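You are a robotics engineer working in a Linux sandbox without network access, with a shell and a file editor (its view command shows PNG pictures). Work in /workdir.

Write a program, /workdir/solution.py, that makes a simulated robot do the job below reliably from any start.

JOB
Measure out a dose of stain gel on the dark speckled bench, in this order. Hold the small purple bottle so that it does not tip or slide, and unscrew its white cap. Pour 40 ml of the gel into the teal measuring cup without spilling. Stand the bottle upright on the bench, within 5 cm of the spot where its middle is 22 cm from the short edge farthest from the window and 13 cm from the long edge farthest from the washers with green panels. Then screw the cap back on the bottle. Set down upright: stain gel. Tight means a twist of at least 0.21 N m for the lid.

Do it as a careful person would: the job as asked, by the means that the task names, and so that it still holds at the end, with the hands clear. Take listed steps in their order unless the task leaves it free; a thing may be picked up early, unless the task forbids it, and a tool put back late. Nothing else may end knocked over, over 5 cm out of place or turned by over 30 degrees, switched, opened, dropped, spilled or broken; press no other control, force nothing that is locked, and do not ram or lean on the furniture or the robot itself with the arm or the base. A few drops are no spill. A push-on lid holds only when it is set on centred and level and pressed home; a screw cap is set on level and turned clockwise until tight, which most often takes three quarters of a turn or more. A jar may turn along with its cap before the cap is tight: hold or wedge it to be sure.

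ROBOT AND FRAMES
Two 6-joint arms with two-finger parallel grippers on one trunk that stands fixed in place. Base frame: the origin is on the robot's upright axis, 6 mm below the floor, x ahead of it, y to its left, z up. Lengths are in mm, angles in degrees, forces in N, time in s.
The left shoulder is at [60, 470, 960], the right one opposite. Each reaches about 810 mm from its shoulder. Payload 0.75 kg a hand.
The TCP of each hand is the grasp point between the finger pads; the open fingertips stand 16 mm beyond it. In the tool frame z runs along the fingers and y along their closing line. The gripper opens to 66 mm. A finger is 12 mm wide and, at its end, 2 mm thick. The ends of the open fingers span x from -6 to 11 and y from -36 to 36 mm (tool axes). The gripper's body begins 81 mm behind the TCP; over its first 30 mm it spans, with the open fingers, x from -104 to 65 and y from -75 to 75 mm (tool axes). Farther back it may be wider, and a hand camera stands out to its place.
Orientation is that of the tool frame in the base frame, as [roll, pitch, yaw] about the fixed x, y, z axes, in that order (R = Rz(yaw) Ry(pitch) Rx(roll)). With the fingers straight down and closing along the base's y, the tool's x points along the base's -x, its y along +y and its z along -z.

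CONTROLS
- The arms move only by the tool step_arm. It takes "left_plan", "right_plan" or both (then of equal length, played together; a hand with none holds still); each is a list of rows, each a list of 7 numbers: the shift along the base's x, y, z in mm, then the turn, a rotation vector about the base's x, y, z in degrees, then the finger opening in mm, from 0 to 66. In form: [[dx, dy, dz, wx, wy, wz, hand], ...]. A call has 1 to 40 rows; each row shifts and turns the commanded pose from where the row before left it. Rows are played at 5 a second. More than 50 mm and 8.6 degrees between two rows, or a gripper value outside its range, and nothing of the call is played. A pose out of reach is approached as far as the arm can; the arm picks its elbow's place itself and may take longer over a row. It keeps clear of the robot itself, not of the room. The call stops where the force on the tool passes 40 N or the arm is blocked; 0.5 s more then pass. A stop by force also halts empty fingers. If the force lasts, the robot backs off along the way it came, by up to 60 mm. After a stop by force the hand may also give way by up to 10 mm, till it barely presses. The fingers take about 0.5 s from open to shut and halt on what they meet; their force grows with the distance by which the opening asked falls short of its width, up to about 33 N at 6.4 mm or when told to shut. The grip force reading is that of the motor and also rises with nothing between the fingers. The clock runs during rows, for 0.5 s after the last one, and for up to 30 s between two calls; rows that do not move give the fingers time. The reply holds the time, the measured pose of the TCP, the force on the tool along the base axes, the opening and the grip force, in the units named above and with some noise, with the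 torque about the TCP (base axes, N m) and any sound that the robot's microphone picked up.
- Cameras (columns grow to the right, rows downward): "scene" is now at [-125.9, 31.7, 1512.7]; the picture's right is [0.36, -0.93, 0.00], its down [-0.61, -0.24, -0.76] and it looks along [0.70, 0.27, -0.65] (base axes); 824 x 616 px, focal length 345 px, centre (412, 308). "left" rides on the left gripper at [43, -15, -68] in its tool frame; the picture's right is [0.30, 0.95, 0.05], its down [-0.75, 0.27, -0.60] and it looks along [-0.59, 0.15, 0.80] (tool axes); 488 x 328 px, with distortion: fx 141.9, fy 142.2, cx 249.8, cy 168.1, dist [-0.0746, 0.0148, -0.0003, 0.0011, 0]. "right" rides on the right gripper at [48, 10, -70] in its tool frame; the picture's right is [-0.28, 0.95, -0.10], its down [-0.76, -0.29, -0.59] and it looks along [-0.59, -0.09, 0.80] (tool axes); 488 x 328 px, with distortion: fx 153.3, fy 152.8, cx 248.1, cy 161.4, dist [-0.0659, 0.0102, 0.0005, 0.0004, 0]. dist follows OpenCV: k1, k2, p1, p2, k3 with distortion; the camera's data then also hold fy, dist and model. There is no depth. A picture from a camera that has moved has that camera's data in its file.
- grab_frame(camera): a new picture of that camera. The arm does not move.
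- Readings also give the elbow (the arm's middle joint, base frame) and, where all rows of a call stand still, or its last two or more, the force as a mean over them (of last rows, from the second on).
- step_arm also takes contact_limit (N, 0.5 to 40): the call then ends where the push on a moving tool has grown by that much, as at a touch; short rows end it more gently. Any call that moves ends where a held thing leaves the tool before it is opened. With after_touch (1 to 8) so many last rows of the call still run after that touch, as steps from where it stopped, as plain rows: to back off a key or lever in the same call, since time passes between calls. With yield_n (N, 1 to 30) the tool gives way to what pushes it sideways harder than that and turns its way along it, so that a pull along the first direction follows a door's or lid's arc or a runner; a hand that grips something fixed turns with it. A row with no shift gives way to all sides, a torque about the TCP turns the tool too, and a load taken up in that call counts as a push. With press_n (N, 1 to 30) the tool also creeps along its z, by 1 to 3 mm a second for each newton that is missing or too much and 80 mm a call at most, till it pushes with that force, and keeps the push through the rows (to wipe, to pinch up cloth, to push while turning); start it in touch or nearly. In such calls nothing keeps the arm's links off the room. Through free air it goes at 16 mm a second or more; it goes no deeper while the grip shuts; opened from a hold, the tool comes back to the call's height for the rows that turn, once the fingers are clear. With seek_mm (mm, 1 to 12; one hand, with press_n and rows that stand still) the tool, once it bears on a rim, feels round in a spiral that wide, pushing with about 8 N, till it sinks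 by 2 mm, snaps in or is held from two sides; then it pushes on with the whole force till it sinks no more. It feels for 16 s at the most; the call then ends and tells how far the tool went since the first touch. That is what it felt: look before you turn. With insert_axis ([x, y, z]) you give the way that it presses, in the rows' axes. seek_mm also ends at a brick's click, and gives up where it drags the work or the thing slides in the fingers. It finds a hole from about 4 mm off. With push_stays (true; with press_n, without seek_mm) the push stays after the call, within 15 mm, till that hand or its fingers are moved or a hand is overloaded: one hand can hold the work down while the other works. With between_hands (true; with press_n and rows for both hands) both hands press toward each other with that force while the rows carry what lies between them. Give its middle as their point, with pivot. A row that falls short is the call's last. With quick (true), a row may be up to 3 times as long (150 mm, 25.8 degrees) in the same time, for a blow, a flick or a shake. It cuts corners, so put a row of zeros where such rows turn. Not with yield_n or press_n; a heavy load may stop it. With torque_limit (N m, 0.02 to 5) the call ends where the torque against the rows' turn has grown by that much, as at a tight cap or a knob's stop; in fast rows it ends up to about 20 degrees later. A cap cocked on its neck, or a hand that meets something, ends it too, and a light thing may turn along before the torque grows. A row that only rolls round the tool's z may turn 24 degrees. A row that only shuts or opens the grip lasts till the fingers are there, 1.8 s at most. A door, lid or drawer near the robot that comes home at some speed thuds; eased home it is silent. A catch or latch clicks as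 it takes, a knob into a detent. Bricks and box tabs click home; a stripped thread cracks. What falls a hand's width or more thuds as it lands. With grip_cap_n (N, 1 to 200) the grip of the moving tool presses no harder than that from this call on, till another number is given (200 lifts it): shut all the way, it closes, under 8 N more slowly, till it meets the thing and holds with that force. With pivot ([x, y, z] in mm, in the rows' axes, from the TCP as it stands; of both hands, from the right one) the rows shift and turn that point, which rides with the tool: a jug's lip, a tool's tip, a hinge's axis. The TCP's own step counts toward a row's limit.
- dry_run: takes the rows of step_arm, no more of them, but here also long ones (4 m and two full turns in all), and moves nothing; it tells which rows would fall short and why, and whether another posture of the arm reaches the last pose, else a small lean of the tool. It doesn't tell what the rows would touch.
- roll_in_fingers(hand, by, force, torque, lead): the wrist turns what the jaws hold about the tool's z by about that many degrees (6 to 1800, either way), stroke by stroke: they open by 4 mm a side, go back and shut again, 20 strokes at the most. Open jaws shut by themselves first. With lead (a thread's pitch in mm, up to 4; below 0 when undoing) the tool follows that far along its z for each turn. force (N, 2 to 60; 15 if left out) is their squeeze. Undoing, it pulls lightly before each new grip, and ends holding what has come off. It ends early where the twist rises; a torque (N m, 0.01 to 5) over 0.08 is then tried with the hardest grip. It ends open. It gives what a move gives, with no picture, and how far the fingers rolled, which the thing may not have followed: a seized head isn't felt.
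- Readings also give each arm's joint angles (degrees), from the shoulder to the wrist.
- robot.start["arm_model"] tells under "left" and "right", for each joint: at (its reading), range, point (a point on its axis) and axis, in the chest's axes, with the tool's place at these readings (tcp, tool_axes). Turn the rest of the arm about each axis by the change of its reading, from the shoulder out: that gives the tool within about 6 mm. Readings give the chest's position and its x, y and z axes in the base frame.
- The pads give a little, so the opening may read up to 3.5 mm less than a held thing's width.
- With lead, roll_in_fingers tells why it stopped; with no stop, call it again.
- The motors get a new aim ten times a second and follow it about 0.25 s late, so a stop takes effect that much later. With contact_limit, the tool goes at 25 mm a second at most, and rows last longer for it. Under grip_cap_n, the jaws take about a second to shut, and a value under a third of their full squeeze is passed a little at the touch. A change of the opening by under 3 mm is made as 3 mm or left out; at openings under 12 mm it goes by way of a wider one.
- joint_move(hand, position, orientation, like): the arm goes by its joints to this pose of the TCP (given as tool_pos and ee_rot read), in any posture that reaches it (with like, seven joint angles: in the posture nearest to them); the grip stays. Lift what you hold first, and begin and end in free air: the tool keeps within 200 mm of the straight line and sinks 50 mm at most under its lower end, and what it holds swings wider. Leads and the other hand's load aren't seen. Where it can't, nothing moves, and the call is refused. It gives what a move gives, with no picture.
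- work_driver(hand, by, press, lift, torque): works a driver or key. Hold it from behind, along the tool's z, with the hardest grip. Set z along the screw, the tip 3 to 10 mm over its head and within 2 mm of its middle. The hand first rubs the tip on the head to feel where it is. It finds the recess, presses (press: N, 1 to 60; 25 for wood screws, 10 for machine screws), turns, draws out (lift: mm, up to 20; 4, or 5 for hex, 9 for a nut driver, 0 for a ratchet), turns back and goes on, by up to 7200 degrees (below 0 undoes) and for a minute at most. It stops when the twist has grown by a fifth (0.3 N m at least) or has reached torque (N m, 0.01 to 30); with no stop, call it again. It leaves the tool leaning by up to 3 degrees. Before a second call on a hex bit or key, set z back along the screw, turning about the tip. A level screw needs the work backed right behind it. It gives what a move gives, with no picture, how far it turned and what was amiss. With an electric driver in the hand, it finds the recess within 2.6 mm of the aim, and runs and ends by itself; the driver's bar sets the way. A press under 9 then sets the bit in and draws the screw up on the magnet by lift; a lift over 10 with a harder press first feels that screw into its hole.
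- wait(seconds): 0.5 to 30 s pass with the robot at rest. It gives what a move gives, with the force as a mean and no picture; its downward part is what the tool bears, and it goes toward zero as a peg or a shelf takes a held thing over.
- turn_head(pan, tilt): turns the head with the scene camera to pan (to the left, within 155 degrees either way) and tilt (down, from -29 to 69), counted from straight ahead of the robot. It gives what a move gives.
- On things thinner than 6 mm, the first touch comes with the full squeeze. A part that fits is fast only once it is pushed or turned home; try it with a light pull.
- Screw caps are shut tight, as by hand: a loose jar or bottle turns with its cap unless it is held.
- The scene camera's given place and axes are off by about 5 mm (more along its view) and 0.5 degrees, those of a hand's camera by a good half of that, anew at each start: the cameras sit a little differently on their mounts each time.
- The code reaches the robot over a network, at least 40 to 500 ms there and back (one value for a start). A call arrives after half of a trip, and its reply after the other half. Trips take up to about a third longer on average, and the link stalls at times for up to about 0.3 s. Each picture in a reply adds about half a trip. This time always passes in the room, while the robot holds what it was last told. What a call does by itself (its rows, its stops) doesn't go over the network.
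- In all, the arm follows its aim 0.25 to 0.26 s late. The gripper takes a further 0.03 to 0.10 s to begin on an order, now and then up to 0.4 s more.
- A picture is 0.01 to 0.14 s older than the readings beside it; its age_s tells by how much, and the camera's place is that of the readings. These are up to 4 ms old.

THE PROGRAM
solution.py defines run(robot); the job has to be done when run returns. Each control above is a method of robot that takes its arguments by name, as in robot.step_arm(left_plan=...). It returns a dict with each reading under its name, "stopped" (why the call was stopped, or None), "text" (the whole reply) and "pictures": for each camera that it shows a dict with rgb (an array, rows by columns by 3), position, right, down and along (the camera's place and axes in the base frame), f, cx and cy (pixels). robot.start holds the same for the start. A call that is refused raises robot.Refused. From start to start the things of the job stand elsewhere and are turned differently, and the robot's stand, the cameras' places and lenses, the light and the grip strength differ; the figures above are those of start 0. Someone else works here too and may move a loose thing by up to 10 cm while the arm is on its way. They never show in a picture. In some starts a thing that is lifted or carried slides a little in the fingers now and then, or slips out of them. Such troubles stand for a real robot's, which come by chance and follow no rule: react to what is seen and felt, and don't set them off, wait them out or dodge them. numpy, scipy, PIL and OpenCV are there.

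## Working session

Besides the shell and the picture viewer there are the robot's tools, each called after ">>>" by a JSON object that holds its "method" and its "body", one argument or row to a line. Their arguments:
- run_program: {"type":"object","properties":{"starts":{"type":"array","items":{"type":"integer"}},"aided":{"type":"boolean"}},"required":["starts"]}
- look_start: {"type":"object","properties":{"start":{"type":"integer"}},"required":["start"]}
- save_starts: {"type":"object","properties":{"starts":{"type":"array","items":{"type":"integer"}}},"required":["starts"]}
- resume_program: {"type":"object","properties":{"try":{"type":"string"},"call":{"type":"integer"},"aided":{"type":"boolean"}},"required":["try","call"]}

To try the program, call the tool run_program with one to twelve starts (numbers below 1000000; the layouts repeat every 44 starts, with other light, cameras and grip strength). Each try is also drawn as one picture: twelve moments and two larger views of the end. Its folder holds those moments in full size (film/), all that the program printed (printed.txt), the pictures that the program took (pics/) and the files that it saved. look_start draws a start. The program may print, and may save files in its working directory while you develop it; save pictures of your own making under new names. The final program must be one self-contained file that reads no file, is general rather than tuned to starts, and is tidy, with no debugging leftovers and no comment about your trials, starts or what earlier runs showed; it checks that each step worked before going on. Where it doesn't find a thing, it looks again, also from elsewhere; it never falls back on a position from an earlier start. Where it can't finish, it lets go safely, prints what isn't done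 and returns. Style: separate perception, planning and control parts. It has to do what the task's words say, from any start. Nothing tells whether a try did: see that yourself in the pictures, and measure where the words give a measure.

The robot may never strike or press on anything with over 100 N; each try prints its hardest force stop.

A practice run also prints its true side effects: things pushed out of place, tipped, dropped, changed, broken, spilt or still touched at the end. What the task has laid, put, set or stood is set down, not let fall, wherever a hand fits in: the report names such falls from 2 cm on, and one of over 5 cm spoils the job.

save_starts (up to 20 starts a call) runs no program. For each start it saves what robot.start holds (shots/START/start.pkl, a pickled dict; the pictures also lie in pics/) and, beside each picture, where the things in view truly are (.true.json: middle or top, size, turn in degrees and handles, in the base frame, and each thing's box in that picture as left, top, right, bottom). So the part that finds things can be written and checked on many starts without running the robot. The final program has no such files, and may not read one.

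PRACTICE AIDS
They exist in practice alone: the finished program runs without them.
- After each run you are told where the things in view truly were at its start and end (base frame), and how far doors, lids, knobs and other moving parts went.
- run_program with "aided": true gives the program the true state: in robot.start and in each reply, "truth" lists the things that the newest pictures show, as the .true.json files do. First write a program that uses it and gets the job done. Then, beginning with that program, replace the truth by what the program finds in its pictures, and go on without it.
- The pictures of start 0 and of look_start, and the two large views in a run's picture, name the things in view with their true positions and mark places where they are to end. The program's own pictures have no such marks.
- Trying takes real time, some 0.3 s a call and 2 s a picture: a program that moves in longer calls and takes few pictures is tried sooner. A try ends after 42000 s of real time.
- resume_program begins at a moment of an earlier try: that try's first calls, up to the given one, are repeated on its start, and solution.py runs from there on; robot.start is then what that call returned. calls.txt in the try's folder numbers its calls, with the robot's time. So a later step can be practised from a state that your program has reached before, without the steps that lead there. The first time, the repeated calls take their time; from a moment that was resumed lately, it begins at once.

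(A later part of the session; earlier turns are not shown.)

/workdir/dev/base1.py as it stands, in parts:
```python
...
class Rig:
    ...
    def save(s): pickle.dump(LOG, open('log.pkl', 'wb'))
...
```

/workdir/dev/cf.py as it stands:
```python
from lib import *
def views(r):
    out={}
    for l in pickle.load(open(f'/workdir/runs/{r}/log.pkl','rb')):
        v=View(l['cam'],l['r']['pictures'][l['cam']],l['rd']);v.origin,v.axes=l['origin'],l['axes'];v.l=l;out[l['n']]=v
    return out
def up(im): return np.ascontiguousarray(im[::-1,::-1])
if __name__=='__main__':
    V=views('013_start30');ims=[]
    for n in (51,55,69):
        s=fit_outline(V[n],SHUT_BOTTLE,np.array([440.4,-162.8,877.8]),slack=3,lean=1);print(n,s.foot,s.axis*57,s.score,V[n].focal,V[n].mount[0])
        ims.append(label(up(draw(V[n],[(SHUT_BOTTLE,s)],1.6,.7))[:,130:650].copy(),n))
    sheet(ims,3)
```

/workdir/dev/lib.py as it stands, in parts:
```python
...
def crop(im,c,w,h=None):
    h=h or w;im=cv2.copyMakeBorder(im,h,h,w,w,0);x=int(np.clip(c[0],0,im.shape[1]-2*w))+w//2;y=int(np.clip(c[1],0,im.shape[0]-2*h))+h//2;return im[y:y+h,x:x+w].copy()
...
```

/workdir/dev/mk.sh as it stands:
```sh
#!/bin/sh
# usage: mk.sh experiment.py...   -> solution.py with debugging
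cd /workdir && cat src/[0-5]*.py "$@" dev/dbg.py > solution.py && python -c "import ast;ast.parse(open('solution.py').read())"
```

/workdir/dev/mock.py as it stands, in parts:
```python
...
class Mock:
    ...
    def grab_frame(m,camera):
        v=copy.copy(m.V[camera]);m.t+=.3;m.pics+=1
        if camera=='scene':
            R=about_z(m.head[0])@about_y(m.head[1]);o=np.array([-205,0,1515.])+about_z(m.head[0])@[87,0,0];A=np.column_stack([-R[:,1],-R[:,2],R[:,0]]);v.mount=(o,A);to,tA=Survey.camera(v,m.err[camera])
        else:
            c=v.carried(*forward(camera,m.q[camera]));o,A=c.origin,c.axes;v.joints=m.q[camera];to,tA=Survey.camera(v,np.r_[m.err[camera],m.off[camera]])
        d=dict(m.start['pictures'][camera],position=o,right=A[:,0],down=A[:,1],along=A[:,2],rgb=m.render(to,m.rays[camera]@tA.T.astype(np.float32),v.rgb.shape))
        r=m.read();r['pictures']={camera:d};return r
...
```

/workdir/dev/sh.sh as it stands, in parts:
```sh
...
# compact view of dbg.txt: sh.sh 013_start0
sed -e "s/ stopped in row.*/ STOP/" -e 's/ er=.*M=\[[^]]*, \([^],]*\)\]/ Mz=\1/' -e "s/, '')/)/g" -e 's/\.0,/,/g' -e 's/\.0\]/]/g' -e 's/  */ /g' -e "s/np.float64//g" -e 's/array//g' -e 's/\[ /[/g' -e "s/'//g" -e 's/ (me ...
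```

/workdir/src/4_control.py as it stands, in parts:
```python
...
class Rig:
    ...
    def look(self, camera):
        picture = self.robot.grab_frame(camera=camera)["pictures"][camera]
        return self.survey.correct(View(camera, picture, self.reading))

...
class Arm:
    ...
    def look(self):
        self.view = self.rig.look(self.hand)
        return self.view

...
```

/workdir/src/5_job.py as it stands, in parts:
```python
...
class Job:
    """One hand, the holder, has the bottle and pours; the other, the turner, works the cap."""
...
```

```bash
cd /workdir; awk '{printf "%s:%d%s ", $1,$2,substr($4,1,1)}' runs/034_start44006/calls.txt | cut -c500-3000; echo; cat dev/res.py | head -30; cat dev/dbg.py | head -60
```

```text
g 73:120g 74:122s 75:123s 76:124s 77:125s 78:126s 79:126g 80:127s 81:127g 82:129s 83:133s 84:134s 85:135s 86:135g 87:137s 88:138s 89:138g 90:141s 91:142s 92:143s 93:145s 94:146s 95:147s 96:150s 97:151s 98:153s 99:154s 100:155s 101:157s 102:159s 103:161s 104:162s 105:163s 106:165s 107:166s 108:167s 109:168s 110:170s 111:171s 112:172s 113:174s 114:176s 115:178s 116:179s 117:180s 118:182s 119:184s 120:186s 121:187s 122:188s 123:191s 124:192s 125:198s 126:200s 127:201s 128:202s 129:204s 130:205s 131:206s 132:207s 133:210s 134:211s 135:216s 136:219s 137:220s 138:221s 139:222s 140:224s 141:225s 142:226s 143:228s 144:229s 145:235s 146:237s 147:239s 148:240s 149:241s 150:243s 151:244s 152:245s 153:247s 154:248s 155:254s 156:256s 157:257s 158:259s 159:260s 160:262s 161:262s 162:264s 163:266s 164:272s 165:274s 166:275s 167:276s 168:278s 169:279s 170:280s 171:281s 172:284s 173:290s 174:292s 175:293s 176:294s 177:296s 178:298s 179:298s 180:300s 181:302s 182:303s 183:304s 184:310s 185:312s 186:313s 187:314s 188:316s 189:317s 190:318s 191:319s 192:322s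 193:322s 194:328s 195:330s 196:332s 197:333s 198:334s 199:336s 200:337s 201:338s 202:340s 203:346s 204:348s 205:349s 206:351s 207:352s 208:353s 209:354s 210:355s 211:358s 212:359s 213:365s 214:367s 215:368s 216:369s 217:371s 218:372s 219:373s 220:374s 221:377s 222:378s 223:379s 224:379s 225:380s 226:381s 227:387s 228:389s 229:390s 230:391s 231:393s 232:394s 233:395s 234:396s 235:399s 236:400s 237:401s 238:406s 239:409s 240:410s 241:411s 242:412s 243:414s 244:415s 245:416s 246:419s 247:420s 248:421s 249:422s 250:427s 251:430s 252:431s 253:432s 254:433s 255:435s 256:436s 257:437s 258:439s 259:440s 260:441s 261:442s 262:442s 263:443s 264:449s 265:451s 266:453s 267:454s 268:455s 269:457s 270:457s 271:459s 272:461s 273:462s 274:463s 275:464s 276:464s 277:465s 278:471s 279:473s 280:474s 281:476s 282:477s 283:478s 284:479s 285:481s 286:483s 287:484s 288:485s 289:486s 290:487s 291:489s 292:490s 293:491s 294:496s 295:499s 296:499g 297:502s 298:502g 299:504s 300:504g 301:506s 302:506g 303:508s 304:509s 305:510s 306:511s 307:512s 308:513s 309:514s 310:515s 311:516s 312:517s 313:517g 314:519s 315:520s 316:522s 317:525s 318:526t 319:526g 

# res.py RUN CALL -> /tmp/state.py with restore(robot)
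from cf import *
import re,base64,zlib
run,n=sys.argv[1],int(sys.argv[2])
M=[m for m in pickle.load(open(f'/workdir/runs/{run}/mov.pkl','rb')) if m['n']<=n+1]
S=pickle.load(open(f'/workdir/runs/{run}/survey.pkl','rb'));arms={}
L=lambda x:np.asarray(x).tolist()
for h in HANDS:
    m=[m for m in M if m['h']==h and m['n']<=n][-1];ld=[m for m in M if m['h']==h][-1]['load']
    lk=[v.l for k,v in views(run).items() if k<=n][-1]
    if lk['n']>[m for m in M if m['h']==h][-1]['n']: ld=lk['loads'][h]
    w=m['r'][h+'_grip_width']
    arms[h]=dict(command=L(m['cmd']),aim=L(m['aim']),lead=L(m['lead']),trim=L(m['trim']),load=ld and L(ld),opening=0. if m['r'][h+'_grasp_force']>8 else 46. if w<50 else 66.)
open('/tmp/state.py','w').write(f'''
def restore(robot):
    job=Job(robot);sv=job.rig.survey
    sv.state=np.array({L(S['state'])});sv.slots={{k:np.array(v) for k,v in { {k:L(v) for k,v in S['slots'].items()} }.items()}};sv.guess=sv.state.copy();sv.doubt=np.full(len(sv.state),.05)
    for h,a in {arms}.items():
        A=job.rig.arms[h];A.command,A.aim,A.lead,A.trim=(np.array(a[k]) for k in ('command','aim','lead','trim'));A.opening=a['opening'];A.load=a['load'] and Load(*np.array(a['load']))
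    return job
''')


# ---- development only ----
import pickle, time, traceback
np.set_printoptions(precision=1, suppress=True, linewidth=220)
LOG, TRUTH, MOV = [], {}, []
_F = open('dbg.txt', 'w')
def dbg(*a): print(*a, file=_F); _F.flush()
def thing(r, name):
    for x in r.get('truth') or []:
        if x['name'] == name and (name != 'lid' or x['size'][0] < 27): return x
def _call(self, control, **a):
    r = self.reading = getattr(self.robot, control)(**a); self.n = getattr(self, 'n', 1) + 1
    extra = [l for l in r['text'].split('\n') if not l.startswith(('left_', 'right_', 't:', 'chest', 'head', 'left joints', 'right joints', 'truth'))]
    for h in HANDS:
        if h + '_plan' in a or a.get('hand') == h:
            s = self.arms[h]; p, R = s.pose; p2, R2 = s.aimed_pose
            MOV.append(dict(n=self.n, h=h, rows=len(a.get(h+'_plan', [])), cmd=s.command, aim=s.aim, lead=s.lead, trim=s.trim, off=s.offsets, load=s.load and tuple(s.load), q=s.motors, r={k: x for k, x in r.items() if k not in ('text', 'truth', 'pictures')}))
            dbg(f"  #{self.n} {control[:4]}{len(a.get(h+'_plan', []))} t={r['t']} {h[0]} p={p} e={p-p2} er={turn_vector(R@R2.T)} F={np.array(r[h+'_ft_force'])} M={r[h+'_moment']} w={r[h+'_grip_width']} g={r[h+'_grasp_force']} q={s.motors.round()}", r['stopped'] or '', extra or '')
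def _look(self, camera):
    r = self.robot.grab_frame(camera=camera); self.n = getattr(self, 'n', 1) + 1
    v = self.survey.correct(View(camera, r['pictures'][camera], self.reading))
    LOG.append(dict(n=self.n, cam=camera, r=r, rd=self.reading, origin=v.origin, axes=v.axes, poses={h: a.pose for h, a in self.arms.items()}, loads={h: a.load and tuple(a.load) for h, a in self.arms.items()}))
    ts = [t for t in (thing(r, n) for n in ('stain gel bottle', 'lid', 'measuring cup')) if t]
    TRUTH.update({t['name']: t for t in ts})
    dbg(f'  #{self.n} look', camera, *[(t['name'][:3], t['centre'], t['yaw'], t['tilt'], {k: x for k, x in t.items() if k not in ('name', 'centre', 'yaw', 'tilt', 'size', 'box', 'foot_top_z')} or '') for t in ts])
    return v
Rig.call, Rig.look = _call, _look
def _fmt(x):
    if isinstance(x, Sighting): return f'S({x.foot} {x.axis[:2]*57} {x.score:.2f})'
    if isinstance(x, tuple): return '(' + ' '.join(_fmt(y) for y in x) + ')'
    if isinstance(x, np.ndarray) and x.shape == (3, 3): return f'R(h{bearing(x[:,2]):.0f} p{angle_between(x[:,2],UP)-90:.0f})'
    if isinstance(x, float): return f'{x:.2f}'
    return str(x)
def _trace(owner, name):
    f = owner[name] if isinstance(owner, dict) else getattr(owner, name)
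    def g(*a, **k):
        r = f(*a, **k); dbg('>', name, _fmt(r), f'T{time.time()-_T0:.0f}' if r is None else ''); return r
    owner.__setitem__(name, g) if isinstance(owner, dict) else setattr(owner, name, g)
_T0 = time.time()
for _n in 'find_upright gel_level plan_peek plan_at_goal track find_bench_corner plan_tilt content_after window_shares speckled_corner'.split(): _trace(globals(), _n)
for _c in (Job, Scene):
    for _n, _f in list(vars(_c).items()):
        if callable(_f) and _n not in ('__init__', 'scan', 'spot', 'come_over', 'come_down', 'see_bottle', 'release_cap', 'sweep', 'check_load'): _trace(_c, _n)
_tighten = Job.tighten
def _tighten2(self):
    try: _tighten(self)
    finally: self.turner.look()
Job.tighten = _tighten2
_solve = Survey.solve
def _solve2(self):
    _solve(self); pickle.dump(dict(state=self.state, slots=self.slots), open('survey.pkl', 'wb'))
Survey.solve = _solve2
_run = run
def run(robot):
    try: _run(robot)
    except Exception: dbg(traceback.format_exc()); print(traceback.format_exc()[-600:])
    finally: pickle.dump(LOG, open('log.pkl', 'wb')); pickle.dump(MOV, open('mov.pkl', 'wb'))
```

```bash
cd /workdir; cat > dev/exp_stuck.py <<'E'

_stroke = Job.stroke
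def _stroke2(self, *a):
    self.count = getattr(self, 'count', 0) + 1
    r = _stroke(self, *a)
    self.turner.look()
    if self.count == 1: self.holder.look()
    if self.count >= 4: raise RuntimeError('enough')
    return r
Job.stroke = _stroke2
E
sh dev/mk.sh dev/exp_stuck.py; sed -n 1,200p src/4_control.py | grep -n "def grip" -A42 | cut -d- -f2-
```

```text
193:    def grip(self, opening, **options):
        self.opening = opening
        self.play([self.aim] * 2, **options)

    def release(self, opening):
        self.relax()
        self.grip(opening)
        self.load = None
```

>>> {"method": "run_program", "body": {
  "starts": [44006],
  "aided": true
}}

```text
start 44006: the program ran to its end; ended at 171 s after 110 calls; force stops 0; side effects: stain bottle is still touched; stain bottle/cap is still touched; picture: runs/035_start44006/film.png
truly, at the start (base frame, mm): stain gel bottle middle [459.0, 78.0, 935.0], turned -55.0 degrees; measuring cup middle [666.0, 71.0, 909.0], turned -56.0 degrees; folding bench top top [1138.0, 309.0, 871.0], turned -1.0 degrees; lid middle [459.0, 78.0, 993.0], turned 19.0 degrees; yellow cleaning cloth middle [366.0, 323.0, 872.0], its own corners [[443.0, 219.0, 873.0], [453.0, 415.0, 873.0], [294.0, 425.0, 872.0], [285.0, 229.0, 872.0]], 100% lying open; detergent pod middle [522.0, 258.0, 885.0], turned -27.0 degrees; detergent pod middle [564.0, 233.0, 885.0], turned -25.0 degrees; detergent pod middle [550.0, 302.0, 885.0], turned -31.0 degrees; pod tub middle [582.0, 256.0, 894.0], turned -29.0 degrees; detergent pod middle [596.0, 273.0, 885.0], turned -31.0 degrees; dolly peg middle [334.0, 489.0, 882.0], turned 4.0 degrees; detergent pod middle [617.0, 209.0, 885.0], turned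 -26.0 degrees; dolly peg middle [333.0, 515.0, 882.0], turned 4.0 degrees; detergent pod middle [643.0, 254.0, 885.0], turned -25.0 degrees; dolly peg middle [439.0, 496.0, 882.0], turned -176.0 degrees; dolly peg middle [331.0, 541.0, 882.0], turned 4.0 degrees
truly, at the end (base frame, mm): stain gel bottle middle [459.0, 76.0, 935.0], turned -56.0 degrees; measuring cup middle [666.0, 71.0, 909.0], turned -56.0 degrees; folding bench top top [1138.0, 309.0, 871.0], turned -1.0 degrees; lid middle [459.0, 76.0, 995.0], turned 178.0 degrees; detergent pod middle [564.0, 233.0, 885.0], turned -25.0 degrees; detergent pod middle [522.0, 258.0, 885.0], turned -27.0 degrees; detergent pod middle [617.0, 209.0, 885.0], turned -26.0 degrees; pod tub middle [582.0, 256.0, 894.0], turned -29.0 degrees; detergent pod middle [596.0, 273.0, 885.0], turned -31.0 degrees; detergent pod middle [550.0, 302.0, 885.0], turned -31.0 degrees; detergent pod middle [643.0, 254.0, 885.0], turned -25.0 degrees; blank card drawer middle [593.0, 7.0, 709.0], slid to 50.8 (shut 0.0, open 300.0); yellow cleaning cloth middle [366.0, 323.0, 872.0], its own corners [[443.0, 219.0, 873.0], [453.0, 415.0, 873.0], [294.0, 425.0, 872.0], [285.0, 229.0, 872.0]], 100% lying open; dolly peg middle [439.0, 496.0, 882.0], turned -176.0 degrees; dolly peg middle [334.0, 489.0, 882.0], turned 4.0 degrees
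truly, parts that move: spray bottle trigger turns from 0 (shut) to 20 (open) degrees: -0 at the start, -0 to -0 on the way, -0 at the end; blank card drawer slides from 0 (shut) to 300 (open) mm: 50.8 at the start, 50.8 to 50.8 on the way, 50.8 at the end
943, in g
    r = f(*a, **k); dbg('>', name, _fmt(r), f'T{time.time()-_T0:.0f}' if r is None else ''); return r
  File "solution.py", line 1652, in unscrew
    turned += self.stroke(to_cap, hold.low, hold.high, FULL_GRIP)
              ~~~~~~~~~~~^^^^^^^^^^^^^^^^^^^^^^^^^^^^^^^^^^^^^^^^
  File "solution.py", line 1943, in g
    r = f(*a, **k); dbg('>', name, _fmt(r), f'T{time.time()-_T0:.0f}' if r is None else ''); return r
  File "solution.py", line 1903, in _stroke2
    if self.count >= 4: raise RuntimeError('enough')
                        ^^^^^^^^^^^^^^^^^^^^^^^^^^^^
RuntimeError: enough
```

```bash
cd /workdir; sed -n '/> close_on_bottle/,$p' runs/035_start44006/dbg.txt | grep -v "^  File\|^    \|Traceback" | sed 's/ q=.*//; s/ er=\[[^]]*\]//; s/  */ /g; s/(.mea.*//' | cut -c1-170; grep -B4 "> close_on_bottle" runs/035_start44006/dbg.txt | cut -c1-200; sed -n 60,192p src/4_control.py
```

```text
> close_on_bottle True 
> grasp_bottle True 
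> take_bottle None T291
> present_bottle False 
 #80 step2 t=129.5 l p=[455.3 70.3 935.4] e=[0.8 0.3 9.1] F=[-2.1 1.2 10.9] M=[0.49, 0.42, 0.07] w=39.8 g=33.1
> bear_down None T294
 #81 step20 t=134.1 r p=[ 446.7 8.1 1045.1] e=[-2.3 -0.7 -2.4] F=[-14.6 -9.3 1.5] M=[-0.07, 0.05, -0.33] w=46.1 g=0.0
 #82 step2 t=135.2 r p=[ 456.1 14. 1026.5] e=[-1.5 -0.8 -2.5] F=[-15.1 -9.9 2.3] M=[-0.28, -0.07, -0.21] w=46.1 g=0.0
 #83 step2 t=136.2 r p=[456.8 14.4 996.8] e=[-0.9 -0.5 2.8] F=[2.1 2.1 4.7] M=[-0.29, -0.06, -0.19] w=46.1 g=0.0
 #84 look right ('sta', [461.0, 79.0, 935.0], -55.0, 1, '') ('lid', [460.0, 79.0, 993.0], 19.0, 1, '') 
> track S([457.5 66.6 870.2] [0. 1.3] 0.62) 
> find_upright S([457.3 69.1 870.2] [ 0.1 -0. ] 0.63) 
> see_held_bottle None T319
> on_bottle [457.6 69.5 994.2] 
> on_bottle [457.6 69.5 994.2] 
 #85 step6 t=138.4 r p=[456.7 69.3 991.4] e=[-0.9 -0.2 -2.7] F=[-15.7 -14.8 3. ] M=[0.27, 0.04, 0.19] w=46.1 g=0.1
 #86 look right ('sta', [461.0, 79.0, 935.0], -55.0, 1, '') ('lid', [460.0, 79.0, 993.0], 19.0, 1, '') 
> track S([458. 70.9 871.1] [-0.2 0.5] 0.44) 
> find_upright S([458.4 72. 871.1] [-0.4 0. ] 0.48) 
> see_held_bottle None T326
> on_bottle [457.5 72. 995.1] 
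> on_bottle [457.5 72. 995.1] 
> find_cap [ 2.1 1.6 59.7] 
 #87 step8 t=141.1 r p=[460.2 73.8 991. ] e=[ 2.7 1.8 -4.1] F=[11.5 14.4 -8.3] M=[0.24, -0.25, 0.06] w=46.1 g=0.1
 #88 step1 t=141.9 r p=[457.3 71.3 995.6] e=[-0.2 -0.7 0.5] F=[12.4 14.9 -7.6] M=[-0.31, 0.18, 0.05] w=46.1 g=0.0
 #89 step2 t=143.1 r p=[455.1 71.9 996.1] e=[-2.3 -0.1 1. ] F=[ 5.6 9.8 -1.6] M=[0.25, -0.26, -0.08] w=23.3 g=32.4
 #90 step9 t=145.5 r p=[457.7 71.3 996.1] e=[ 0.2 -0.7 -0.3] F=[-15.6 -11.9 1.1] M=[0.12, 0.01, -0.34] w=23.3 g=32.8
 #91 look right ('sta', [460.0, 78.0, 935.0], -55.0, 0, '') ('lid', [461.0, 78.0, 993.0], 59.0, 0, '') 
 #92 look left ('sta', [460.0, 78.0, 935.0], -55.0, 0, '') ('lid', [461.0, 78.0, 993.0], 59.0, 0, '') 
> stroke 40.55 
 #93 step1 t=146.7 r p=[457.7 71.4 996.1] e=[0. 0.1 0. ] F=[-0.3 -0.4 1.1] M=[0.39, -0.07, 0.21] w=23.3 g=33.2
 #94 step2 t=147.9 r p=[457.3 71.3 995.4] e=[-0.4 0. -0.7] F=[12.6 11.9 -2.7] M=[-0.15, -0.07, -0.08] w=46.3 g=0.0
 #95 step9 t=150.3 r p=[457.6 71.4 995.6] e=[ 0.3 -0.3 0.7] F=[11.1 14.7 -8.5] M=[0.23, -0.23, 0.06] w=46.3 g=0.0
 #96 step2 t=151.5 r p=[455.7 72.5 996. ] e=[-1.6 0.8 1.1] F=[10.4 16. 0.7] M=[-0.3, 0.25, -0.06] w=23.3 g=33.0
 #97 step8 t=153.9 r p=[456.6 70.8 996.4] e=[-0.8 -0.9 0.1] F=[-16.2 -11.7 0.6] M=[0.04, 0.05, -0.4] w=23.3 g=33.0
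 #98 look right ('sta', [460.0, 78.0, 935.0], -55.0, 1, '') ('lid', [460.0, 77.0, 994.0], 99.0, 1, '') 
> stroke 39.68 
 #99 step1 t=154.9 r p=[456.6 70.9 996.4] e=[0. 0. 0.] F=[ 6.6 4.9 -0.7] M=[-0.02, -0.05, 0.15] w=23.3 g=33.3
 #100 step2 t=156.1 r p=[456.6 70.9 996.4] e=[0. 0. 0.] F=[ 9.2 7.2 -2.6] M=[-0.07, -0.08, 0.05] w=46.3 g=0.2
 #101 step9 t=158.6 r p=[457. 70.5 995.2] e=[ 0.2 -0.4 0.2] F=[11.2 14.4 -8.9] M=[0.18, -0.18, 0.08] w=46.3 g=0.1
 #102 step2 t=159.9 r p=[455.2 71.4 995.1] e=[-1.7 0.5 0.1] F=[10.6 14.1 -1.6] M=[0.22, -0.28, 0.08] w=23.3 g=32.8
 #103 step9 t=162.3 r p=[456.5 70.2 995.4] e=[-0.3 -0.7 -0.1] F=[-15. -11.1 1.7] M=[0.16, -0.07, -0.36] w=23.3 g=33.5
 #104 look right ('sta', [459.0, 77.0, 935.0], -56.0, 1, '') ('lid', [460.0, 77.0, 994.0], 139.0, 0, '') 
> stroke 39.77 
 #105 step1 t=163.3 r p=[456.3 70.2 995.5] e=[-0.2 0. 0.1] F=[12.6 10. -0.8] M=[0.13, -0.04, 0.19] w=23.3 g=33.0
 #106 step2 t=164.5 r p=[456.3 70.2 995.4] e=[-0.2 0. 0. ] F=[10.6 8. -1.9] M=[-0.11, -0.04, 0.06] w=46.3 g=0.1
 #107 step8 t=166.7 r p=[455.7 70.5 995.9] e=[-0.7 0.2 0.9] F=[12. 14.6 -8.9] M=[0.26, -0.21, 0.05] w=46.3 g=0.0
 #108 step2 t=167.9 r p=[454.8 71. 995.7] e=[-1.7 0.6 0.7] F=[10.1 13.4 -2.1] M=[0.19, -0.24, 0.11] w=23.0 g=33.6
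 #109 step9 t=170.3 r p=[455.9 69.6 996.3] e=[-0.5 -0.7 0.2] F=[-15.1 -10.5 0.6] M=[0.18, -0.04, -0.37] w=23.0 g=33.1
 #110 look right ('sta', [459.0, 76.0, 935.0], -56.0, 1, '') ('lid', [459.0, 76.0, 995.0], 178.0, 0, '') 
RuntimeError: enough

> find_upright S([453.8  69.7 867.8] [-0.8  1.1] 0.33) 
  #78 step2 t=128.3 l p=[454.4  70.  935.3] e=[ 0.9 -0.1 -1.2] er=[-0.2  0.1  0.1] F=[ 9.5 -8.4 -1. ] M=[0.32, 0.31, 0.15] w=39.8 g=33.0 q=[-39.  26. 116.  20. -44. -21.]  
  #79 look left ('sta', [459.0, 78.0, 935.0], -55.0, 0, '') ('lid', [459.0, 78.0, 993.0], 19.0, 0, '') ('mea', [666.0, 71.0, 909.0], -56.0, 0, '')
> track S([453.9  69.7 870. ] [-0.5  0.7] 0.30) 
> close_on_bottle True 

    @property
    def pose(self):
        return forward(self.hand, self.motors + self.offsets)

    @property
    def aimed_pose(self):
        return forward(self.hand, self.aim + self.offsets)

    @property
    def heading(self):
        return bearing(self.pose[1][:, 2])

    @property
    def pitch(self):
        return angle_between(self.pose[1][:, 2], UP) - 90.0

    @property
    def parked(self):
        return np.abs(self.motors - PARKED).max() < 15

    @property
    def width(self):
        return self.rig.reading[self.hand + "_grip_width"]

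    @property
    def twist(self):
        return self.rig.reading[self.hand + "_moment"][2]

    @property
    def carried(self):
        """Foot and axis of the held thing."""
        tcp, axes = self.pose
        return tcp + axes @ self.load.foot, axes @ self.load.axis

    def as_load(self, sighting):
        """A sighted thing in the tool frame; the fingers keep it square to their closing line."""
        tcp, axes = self.pose
        return Load((sighting.foot - tcp) @ axes, unit(sighting.axis @ axes * [1, 0, 1]))

    def look(self):
        self.view = self.rig.look(self.hand)
        return self.view

    def count_from(self, command):
        self.command, self.aim = command, command + droop(command)
        self.lead, self.trim = np.zeros((2, 6))

    def take_stock(self):
        """Count further moves from where the arm has got to."""
        self.aim = self.motors
        lag = self.command + droop(self.aim) - self.trim - self.aim
        self.lead = np.clip(lag, -PLAY, PLAY)
        self.trim = np.clip(self.trim + lag - self.lead, -MOST_TRIM, MOST_TRIM)

    def rows_to(self, motors):
        self.aim, self.lead = motors, np.clip(self.lead + 8 * (motors - self.aim), -PLAY, PLAY)
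        command = motors + self.lead + self.trim - droop(motors)
        command = np.clip(command, [-170, -90, ELBOW_CRANK + 12, -172, -110, -172], 172)
        (tcp, axes), (next_tcp, next_axes) = forward(self.hand, self.command), forward(self.hand, command)
        shift, spin = next_tcp - tcp, turn_vector(next_axes @ axes.T)
        count = int(max(norm(shift) / 48.0, norm(spin) / 8.4, np.abs(command - self.command).max() / 14.0)) + 1
        self.command = command
        return [np.hstack([shift / count, spin / count, self.opening]).tolist()] * count

    def play(self, path, **options):
        """Pass through these motor angles; tells whether the arm got through without a stop."""
        rows = [row for motors in path for row in self.rows_to(motors)]
        for first in range(0, len(rows), 40):
            self.rig.call("step_arm", **{self.hand + "_plan": rows[first:first + 40]}, **options)
            if self.rig.reading["stopped"]:
                self.count_from(self.motors)
                return False
        return True

    def follow(self, poses, **options):
        path = [self.aim]
        for pose in poses:
            path.append(inverse(self.hand, *within_reach(self.hand, *pose), path[-1] + self.offsets) - self.offsets)
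        return self.play(path[1:], **options)

    def line(self, tcp, axes, stride=18.0, swing=5.0):
        """Move straight on from the last aim."""
        start, start_axes = self.aimed_pose
        spin = turn_vector(axes @ start_axes.T)
        count = int(max(norm(tcp - start) / stride, norm(spin) / swing)) + 1
        shares = np.arange(1, count + 1) / count
        return self.follow([(start + s * (tcp - start), turn(s * spin) @ start_axes) for s in shares])

    def shift(self, step, stride=5.0):
        tcp, axes = self.aimed_pose
        return self.line(tcp + step, axes, stride)

    def go(self, tcp, axes, within=2.0, stride=18.0):
        """Move through free air until the readings agree with the pose."""
        for _ in range(5):
            self.take_stock()
            if not self.line(tcp, axes, stride) or norm(self.pose[0] - tcp) < within:
                break

    def swing(self, joints, step=6.0):
        """Move all joints evenly to these angles."""
        self.take_stock()
        for count in itertools.count(2):
            path = np.linspace(self.aim, joints - self.offsets, count)
            poses = [forward(self.hand, q) for q in path]
            if np.abs(path[1] - path[0]).max() < 2 * step and all(
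                    norm(b[0] - a[0]) < 6 * step and norm(turn_vector(b[1] @ a[1].T)) < step
                    for a, b in zip(poses, poses[1:])):
                return self.play(path[1:])

    def jump(self, motors):
        """Change the wrist's posture, which rows can't do."""
        tcp, axes = forward(self.hand, motors)
        side = SIDE[self.hand]
        self.rig.call("joint_move", hand=self.hand, position=tcp.tolist(),
                      orientation=Rotation.from_matrix(axes).as_euler("xyz", degrees=True).tolist(),
                      like=np.insert(motors * [side, 1, 1, side, 1, side], 2, 0.0).tolist())
        self.count_from(motors)

    def unfold(self):
        """Go from the fingers pointing down to the parked pose, in which the wrist is bent up."""
        self.swing(PARKED + [0, 0, -5, 0, 32, 0])
        self.jump(PARKED)

    def park(self):
        self.swing(PARKED)

    def relax(self):
        """Stop pushing on whatever the hand or its load touches."""
        self.aim, self.lead = self.motors, np.zeros(6)
        self.play([self.aim])
```

```bash
cd /workdir; ls runs/034_start44006/film | tr '\n' ' '; python - <<'E'
from PIL import Image
import glob
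F=sorted(glob.glob('runs/034_start44006/film/*'))
F=[f for f in F if f.endswith(('png','jpg'))]
W=Image.new('RGB',(1320,720))
for i,f in enumerate(F[5:11]):
    im=Image.open(f);w,h=im.size
    W.paste(im.crop((int(.40*w),int(.47*h),int(.62*w),int(.71*h))).resize((440,360),Image.LANCZOS),(440*(i%3),360*(i//3)))
W.save('/tmp/a.png')
E
sed -i 's/self.count >= 4/self.count >= 15/; s/^    self.turner.look()/    if self.count > 6: self.turner.look()/' dev/exp_stuck.py; sh dev/mk.sh dev/exp_stuck.py; grep -n "def plan_hold(" -B32 -A32 src/3_planning.py | cut -d- -f2-
```

```text
00_0s.png 01_19s.png 02_42s.png 03_65s.png 04_103s.png 05_128s.png 06_179s.png 07_249s.png 08_346s.png 09_409s.png 10_479s.png 11_527s.png 

def stroke_pitch(hand, cap):
    """Upward pitch of the fingers that keeps a stretched arm's wrist bent as it swings round the cap."""
    bend = inverse(hand, cap, side_grip(bearing(cap - SHOULDER[hand]), 0.0))[4]
    return np.clip(-20.0 - bend, -10.0, 0.0)


def hover(hand, tcp, axes, height):
    """Joint angles at an easy reach, from which the hand can come down to a pose."""
    wrist = flat(wrist_offset(hand, tcp, axes))
    nearer = unit(wrist) * min(490.0 - norm(wrist), 0.0)
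    return inverse(hand, flat(tcp) + nearer + height * UP, axes)


def headings_around(hand, foot, width):
    return bearing(foot - SHOULDER[hand]) + np.arange(-width, width + 1, 5.0)


def grasp_costs(hand, foot, posts):
    """Headings from which a hand might take the bottle's body, and how awkward each is."""
    headings = headings_around(hand, foot, 65)
    return headings, np.array([max(strain(hand, *body_grip(foot, h, back, lift), posts)
                                   for back, lift in ((0, 0), (55, 5), (0, 40))) for h in headings])


def plan_grasp(hand, foot, posts):
    headings, costs = grasp_costs(hand, foot, posts)
    costs = costs + 1e-4 * np.abs(headings - headings.mean())
    return Grasp(costs.min(), foot, headings[costs.argmin()])


110:def plan_hold(holder, foot, posts):
    """How one hand holds the bottle while the other swings round its cap, well clear of the first."""
    turner, side = OTHER[holder], SIDE[holder]
    holds, hold_costs = grasp_costs(holder, foot, posts)
    turns = headings_around(turner, foot, 50)
    turn_costs = [strain(turner, *cap_grip(foot, h), posts, AJAR) for h in turns]
    raised_costs = [strain(turner, *cap_grip(foot, h, 0, 42), posts, AJAR) for h in turns]
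    plans = []
    for low, high in itertools.combinations(range(len(turns)), 2):
        sweep = turns[high] - turns[low]
        if SHORT_STROKE - 1 < sweep < 66:
            inner, outer = (high, low) if side > 0 else (low, high)
            apart = side * (holds - turns[inner])
            costs = (hold_costs + max(*turn_costs[low:high + 1], raised_costs[outer]) + 0.5 * (20 / sweep) ** 2
                     + excess(apart, 120, 92) + excess(apart, 120, 180))
            plans.append(Hold(costs.min(), foot, holds[costs.argmin()], turns[low], turns[high], turns[outer]))
    return cheapest(plans)


def crowding(foot, posts):
    return excess((norm(foot[:2] - posts[:, :2]) - posts[:, 3]).min(), 60, 32)


def plan_at_goal(planner, hand, goal, posts):
    """The best grasp or hold at the goal or a little beside it."""
    feet = [goal] + [goal + about_z(a) @ [r, 0, 0] for r in (16.0, 32.0) for a in range(0, 360, 30)]
    plans = [planner(hand, foot, posts) for foot in feet]
    return min(plans, key=lambda plan: plan.cost + crowding(plan.foot, posts) + (norm(plan.foot - goal) / 45) ** 2)


def is_free(foot, corner, room, posts):
    """Whether there is room for the bottle on the bench under a point."""
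    return ((foot - corner) @ room)[:2].min() > 30 and crowding(foot, posts) < 1
```

View /tmp/a.png

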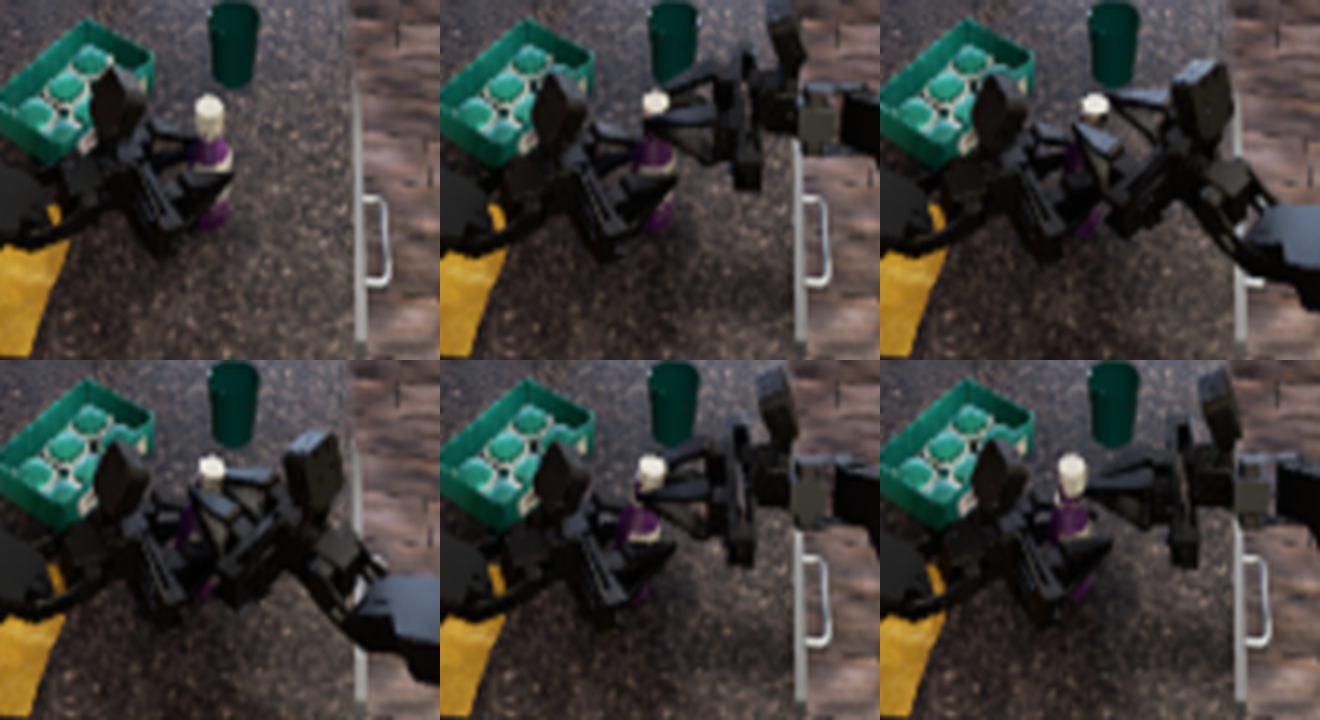

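>>> {"method": "run_program", "body": {
  "starts": [44006],
  "aided": true
}}

```text
start 44006: the program ran to its end; ended at 611 s after 381 calls; force stops 0; side effects: none; picture: runs/036_start44006/film.png
truly, at the start (base frame, mm): stain gel bottle middle [459.0, 78.0, 935.0], turned -55.0 degrees; measuring cup middle [666.0, 71.0, 909.0], turned -56.0 degrees; folding bench top top [1138.0, 309.0, 871.0], turned -1.0 degrees; lid middle [459.0, 78.0, 993.0], turned 19.0 degrees; yellow cleaning cloth middle [366.0, 323.0, 872.0], its own corners [[443.0, 219.0, 873.0], [453.0, 415.0, 873.0], [294.0, 425.0, 872.0], [285.0, 229.0, 872.0]], 100% lying open; detergent pod middle [522.0, 258.0, 885.0], turned -27.0 degrees; detergent pod middle [564.0, 233.0, 885.0], turned -25.0 degrees; detergent pod middle [550.0, 302.0, 885.0], turned -31.0 degrees; pod tub middle [582.0, 256.0, 894.0], turned -29.0 degrees; detergent pod middle [596.0, 273.0, 885.0], turned -31.0 degrees; dolly peg middle [334.0, 489.0, 882.0], turned 4.0 degrees; detergent pod middle [617.0, 209.0, 885.0], turned -26.0 degrees; dolly peg middle [333.0, 515.0, 882.0], turned 4.0 degrees; detergent pod middle [643.0, 254.0, 885.0], turned -25.0 degrees; dolly peg middle [439.0, 496.0, 882.0], turned -176.0 degrees; dolly peg middle [331.0, 541.0, 882.0], turned 4.0 degrees
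truly, at the end (base frame, mm): stain gel bottle middle [455.0, 53.0, 935.0], turned -45.0 degrees; measuring cup middle [666.0, 71.0, 909.0], turned -56.0 degrees; folding bench top top [1138.0, 309.0, 871.0], turned -1.0 degrees; lid middle [680.0, 484.0, 1062.0], turned 22.0 degrees; spray bottle middle [585.0, 635.0, 1006.0], turned 55.0 degrees; dolly peg middle [439.0, 496.0, 882.0], turned -176.0 degrees; dolly peg middle [437.0, 522.0, 882.0], turned -176.0 degrees; opened detergent bottle middle [680.0, 484.0, 970.0], turned 22.0 degrees; dolly peg middle [436.0, 548.0, 882.0], turned -176.0 degrees; dolly peg middle [434.0, 574.0, 882.0], turned -176.0 degrees; peg tray middle [383.0, 545.0, 889.0], turned 4.0 degrees; dolly peg middle [432.0, 600.0, 882.0], turned -176.0 degrees; lid middle [794.0, 490.0, 1062.0], turned 59.0 degrees; dolly peg middle [334.0, 489.0, 882.0], turned 4.0 degrees; dolly peg middle [333.0, 515.0, 882.0], turned 4.0 degrees; dolly peg middle [331.0, 541.0, 882.0], turned 4.0 degrees
truly, parts that move: spray bottle trigger turns from 0 (shut) to 20 (open) degrees: -0 at the start, -0 to -0 on the way, -0 at the end; blank card drawer slides from 0 (shut) to 300 (open) mm: 50.8 at the start, 50.8 to 50.8 on the way, 50.8 at the end
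The cup holds about 39 ml.
```

```bash
cd /workdir; sed -n '/> find_cap/,$p' runs/036_start44006/dbg.txt | grep -v "^  File\|^    \|Traceback" | sed 's/ q=.*//; s/ er=\[[^]]*\]//; s/ M=\[[^]]*\]//; s/ t=[0-9.]*//; s/  */ /g; s/(.mea.*//' | cut -c1-150 | sed -n 36,100p
```

```text
 #121 step2 r p=[453.8 68.8 993.1] e=[-0.9 -0.1 -0.9] F=[11.7 11.3 -3.6] w=46.3 g=0.0
 #122 step9 r p=[456.3 68.1 994.2] e=[ 1.8 -1. -0.2] F=[12.1 14.8 -8.4] w=46.3 g=0.1
 #123 step2 r p=[453.1 69.8 994.1] e=[-1.5 0.7 -0.3] F=[13.6 18.1 -1.7] w=23.5 g=33.1
 #124 step9 r p=[454.7 67.2 998.5] e=[ 0.2 -1.9 4.1] F=[-12.2 -7.4 4.3] w=23.5 g=32.8
> stroke 39.66 
 #125 step1 r p=[454.6 67.2 998.6] e=[-0.1 0. 0.1] F=[ 9.8 9.6 -2.2] w=23.5 g=33.3
 #126 step2 r p=[453.9 67. 996.3] e=[-0.8 -0.2 -2.2] F=[13.3 9.9 -3. ] w=45.6 g=0.1
 #127 step8 r p=[458. 67.3 993.6] e=[ 2.8 -2.1 -0.5] F=[11.4 14. -7.7] w=45.6 g=0.1
 #128 step1 r p=[454. 69.8 994.3] e=[-1.1 0.4 0.2] F=[ 4.9 6.8 -2.1] w=45.6 g=0.0
 #129 step2 r p=[453.5 70.2 994.6] e=[-1.6 0.9 0.5] F=[2.3 1.7 0.3] w=23.5 g=33.0
 #130 step8 r p=[ 454.6 68.7 1000.8] e=[-0.5 -0.6 5.9] F=[-13.6 -9.6 2.9] w=23.5 g=32.7
 #131 look right ('sta', [458.0, 77.0, 936.0], -53.0, 1, '') ('lid', [458.0, 75.0, 1002.0], -59.0, 1, '') 
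> stroke 39.76 
 #132 step3 r p=[ 454.6 68.9 1000.4] e=[ -0. 0.2 -11.3] F=[ 2.4 2.1 -8.8] w=23.5 g=33.3
 #133 step3 r p=[ 454.5 68.8 1007.4] e=[ -0.2 0.1 -15.4] F=[ 6.1 5.8 -9.9] w=23.5 g=33.1
 #134 step3 r p=[ 453.7 68.9 1023.3] e=[ -1. 0.2 -10.4] F=[ 1.5 1.2 -7.9] w=23.5 g=33.1
 #135 step9 r p=[ 454.4 69.4 1062.3] e=[ -0.2 0.7 -11.5] F=[ 2. 0.2 -8.1] w=23.5 g=33.1
> cap_lifts True 
 #136 look right ('sta', [458.0, 77.0, 936.0], -53.0, 1, '') ('lid', [458.0, 75.0, 1064.0], -59.0, 1, '') 
> cap_comes_off True 
 #137 step4 r p=[ 453.5 11. 1074.5] e=[-5.1 1.4 1.6] F=[18. 13.5 -4.5] w=23.5 g=32.3
 #138 look right ('sta', [458.0, 77.0, 936.0], -53.0, 1, '') ('lid', [457.0, 17.0, 1075.0], -58.0, 1, '') 
> track S([ 453.7 11.3 1064.4] [-0.2 -0. ] 0.59) 
> check_cap None T579
 #139 step20 r p=[ 470.9 -468.2 1206.9] e=[-5.1 1.8 10.4] F=[13.6 0.1 1.6] w=22.1 g=33.1
> unscrew None T595
 #140 step2 l p=[454.5 69.8 939.4] e=[ 0.1 -1.8 12.9] F=[-3.6 1.7 12.1] w=39.8 g=32.8
 #141 step2 l p=[454.8 69.8 939.2] e=[ 0.4 -1.8 16.7] F=[-2.4 1.7 13.3] w=39.8 g=32.1
 #142 step1 l p=[454.8 69.6 939.5] e=[-0. -0.1 0.3] F=[ 2.1 -2.4 0.7] w=39.8 g=32.4
 #143 step2 l p=[454.7 69.4 939.6] e=[-0.1 -0.3 0.4] F=[ 3.2 -1.7 -3.8] w=66.0 g=0.0
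> lower_bottle [456.4 66. 872.3] 
> open_bottle None T608
 #144 look left ('sta', [460.0, 77.0, 935.0], -53.0, 0, '') ('lid', [478.0, -468.0, 1206.0], -143.0, 3, '') 
> find_upright S([454.1 69.3 870.6] [-0.3 0.4] 0.37) 
 #145 step1 l p=[453.9 68.2 935.9] e=[-0.2 -1.1 0.3] F=[ -1.8 2.3 -10.2] w=66.0 g=0.1
 #146 look left ('sta', [460.0, 77.0, 935.0], -53.0, 0, '') ('lid', [478.0, -468.0, 1206.0], -143.0, 3, '') 
> find_upright S([453.7 69.5 870. ] [-0.4 0.6] 0.35) 
 #147 step2 l p=[453.8 67.6 937.3] e=[-0.3 -1.7 1.7] F=[ 2.6 -1.6 -1.4] w=39.8 g=32.7
 #148 look left ('sta', [458.0, 76.0, 936.0], -52.0, 1, '') ('lid', [478.0, -468.0, 1206.0], -143.0, 3, '') 
> track S([453. 68.7 871.9] [-0.8 -0.2] 0.35) 
> close_on_bottle True 
> hold_bottle None T618
 #149 look scene ('sta', [458.0, 76.0, 936.0], -52.0, 1, '') ('lid', [478.0, -468.0, 1206.0], -143.0, 3, '') 
> find_upright S([647.9 61.2 880.7] [-0. 0.2] 0.94) 
> has_changed False 
 #150 step5 l p=[452.4 67.2 964.3] e=[-1.4 -0.3 -3.8] F=[ -1.2 1.2 -12.4] w=39.8 g=33.3
 #151 look left ('sta', [457.0, 76.0, 963.0], -53.0, 1, '') ('lid', [478.0, -468.0, 1206.0], -143.0, 3, '') 
> track S([451.4 68.6 900.1] [-0.3 -0.5] 0.38) 
 #152 step11 l p=[ 451.7 67.2 1038.9] e=[-0.8 -0. 0.8] F=[ -0.3 -1.1 -10.5] w=39.8 g=33.1
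 #153 look left ('sta', [456.0, 75.0, 1038.0], -53.0, 1, '') ('lid', [478.0, -468.0, 1206.0], -143.0, 3, '') 
> track S([450.7 69.3 975.6] [-0.3 -0.9] 0.38) 
> lift_bottle None T635
> plan_peek (0.39 [ 565.5 31.2 1045.5] R(h-29 p8)) 
 #154 step19 l p=[ 564. 31.9 1050.7] e=[-1.5 0.8 5.3] F=[-13.1 12.4 0. ] w=39.8 g=33.1
 #155 look left ('sta', [567.0, 39.0, 1049.0], -20.0, 41, '') ('lid', [478.0, -468.0, 1206.0], -143.0, 3, '') 
> track S([ 544.6 -7.2 1003.3] [15.6 35. ] 0.46) 
> find_upright S([657.7 60.6 874.3] [-0.2 0.2] 0.85) 
> see_cup S([657.7 60.6 874.3] [-0.2 0.2] 0.85) 
> reach_cup [657.7 60.6 874.3] 
 #156 step6 l p=[ 636.8 -4.5 1026.8] e=[ 0.7 1.1 -1.9] F=[-19.1 13. 2. ] w=39.8 g=32.7
 #157 look left ('sta', [641.0, 4.0, 1025.0], -19.0, 57, '') ('lid', [478.0, -468.0, 1205.0], -143.0, 3, '') 
> track S([616.5 -55.1 993.4] [16.7 45.1] 0.49) 
 #158 look scene ('sta', [641.0, 4.0, 1025.0], -19.0, 57, '') ('lid', [478.0, -468.0, 1205.0], -143.0, 3, '') 
> find_upright S([474. 244.7 886. ] [ 0.1 -0.2] 0.28) 
> has_changed False 
```

```bash
cd /workdir; grep "#13[0-5] " runs/036_start44006/dbg.txt | cut -c1-26 | tr '\n' ' '; sed -n 122,136p runs/034_start44006/calls.txt | tr '\n' ';'; cat > dev/probe.py <<'E'
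from PIL import Image
def run(robot):
    r = robot.start
    print({k: v for k, v in r.items() if k.endswith(('tool_pos', 'ee_rot', 'ft_force', 'width', 'grasp_force')) or k in ('t', 'stopped')})
    print([l for l in r['text'].split('\n') if not l.startswith(('left_', 'right_', 't:', 'chest', 'head', 'left joints', 'right joints', 'truth'))])
    for c in ('left', 'right'):
        r = robot.grab_frame(camera=c)
        Image.fromarray(r['pictures'][c]['rgb']).save(f'probe_{c}.png')
    print([(t['name'], t['centre'], t['yaw'], t['tilt']) for t in r['truth'] if t['name'] == 'stain gel bottle' or t['name'] == 'lid' and t['size'][0] < 27])
E
cp dev/probe.py solution.py
```

```text
  #130 step8 t=200.5 r p=[   #131 look right ('sta',    #132 step3 t=201.9 r p=[   #133 step3 t=203.3 r p=[   #134 step3 t=204.5 r p=[   #135 step9 t=207.0 r p=[ 122 188.9 s step_arm;123 191.4 s step_arm;124 192.2 s step_arm;125 198.0 s step_arm;126 200.4 s step_arm;127 201.6 s step_arm;128 202.8 s step_arm;129 204.1 s step_arm;130 205.7 s step_arm;131 206.5 s step_arm;132 207.7 s step_arm;133 210.1 s step_arm;134 211.0 s step_arm;135 216.8 s step_arm;136 219.2 s step_arm;
```

>>> {"method": "resume_program", "body": {
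  "try": "034_start44006",
  "call": 128,
  "aided": true
}}

```text
start 44006: the program ran to its end; ended at 203 s after 2 calls; force stops 0; side effects: stain bottle is still touched; stain bottle/cap is still touched; picture: runs/037_start44006/film.png
truly, at the start (base frame, mm): stain gel bottle middle [459.0, 78.0, 935.0], turned -55.0 degrees; measuring cup middle [666.0, 71.0, 909.0], turned -56.0 degrees; folding bench top top [1138.0, 309.0, 871.0], turned -1.0 degrees; lid middle [459.0, 78.0, 993.0], turned 19.0 degrees; yellow cleaning cloth middle [366.0, 323.0, 872.0], its own corners [[443.0, 219.0, 873.0], [453.0, 415.0, 873.0], [294.0, 425.0, 872.0], [285.0, 229.0, 872.0]], 100% lying open; detergent pod middle [522.0, 258.0, 885.0], turned -27.0 degrees; detergent pod middle [564.0, 233.0, 885.0], turned -25.0 degrees; detergent pod middle [550.0, 302.0, 885.0], turned -31.0 degrees; pod tub middle [582.0, 256.0, 894.0], turned -29.0 degrees; detergent pod middle [596.0, 273.0, 885.0], turned -31.0 degrees; dolly peg middle [334.0, 489.0, 882.0], turned 4.0 degrees; detergent pod middle [617.0, 209.0, 885.0], turned -26.0 degrees; dolly peg middle [333.0, 515.0, 882.0], turned 4.0 degrees; detergent pod middle [643.0, 254.0, 885.0], turned -25.0 degrees; dolly peg middle [439.0, 496.0, 882.0], turned -176.0 degrees; dolly peg middle [331.0, 541.0, 882.0], turned 4.0 degrees
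truly, at the end (base frame, mm): stain gel bottle middle [449.0, 77.0, 936.0], turned -35.0 degrees; measuring cup middle [666.0, 71.0, 909.0], turned -56.0 degrees; folding bench top top [1138.0, 309.0, 871.0], turned -1.0 degrees; lid middle [451.0, 70.0, 997.0], turned -119.0 degrees; detergent pod middle [564.0, 233.0, 885.0], turned -25.0 degrees; detergent pod middle [522.0, 258.0, 885.0], turned -27.0 degrees; detergent pod middle [617.0, 209.0, 885.0], turned -26.0 degrees; pod tub middle [582.0, 256.0, 894.0], turned -29.0 degrees; detergent pod middle [596.0, 273.0, 885.0], turned -31.0 degrees; detergent pod middle [550.0, 302.0, 885.0], turned -31.0 degrees; detergent pod middle [643.0, 254.0, 885.0], turned -25.0 degrees; blank card drawer middle [593.0, 7.0, 709.0], slid to 50.8 (shut 0.0, open 300.0); yellow cleaning cloth middle [366.0, 323.0, 872.0], its own corners [[443.0, 219.0, 873.0], [453.0, 415.0, 873.0], [294.0, 425.0, 872.0], [285.0, 229.0, 872.0]], 100% lying open; dolly peg middle [439.0, 496.0, 882.0], turned -176.0 degrees; dolly peg middle [334.0, 489.0, 882.0], turned 4.0 degrees
truly, parts that move: spray bottle trigger turns from 0 (shut) to 20 (open) degrees: -0 at the start, -0 to -0 on the way, -0 at the end; blank card drawer slides from 0 (shut) to 300 (open) mm: 50.8 at the start, 50.8 to 50.8 on the way, 50.8 at the end
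{'stopped': None, 't': 202.8, 'left_tool_pos': [462.1, 74.8, 940.5], 'left_ee_rot': [-134.0, 79.2, 172.5], 'left_ft_force': [-1.0, -4.7, 7.1], 'left_grip_width': 38.2, 'left_grasp_force': 27.3, 'right_tool_pos': [442.7, 71.6, 996.0], 'right_ee_rot': [97.3, 86.1, -167.3], 'right_ft_force': [6.2, 10.2, -17.0], 'right_grip_width': 20.9, 'right_grasp_force': 33.1}
[]
[('stain gel bottle', [449.0, 77.0, 936.0], -35.0, 2), ('lid', [451.0, 70.0, 997.0], -119.0, 2)]
```

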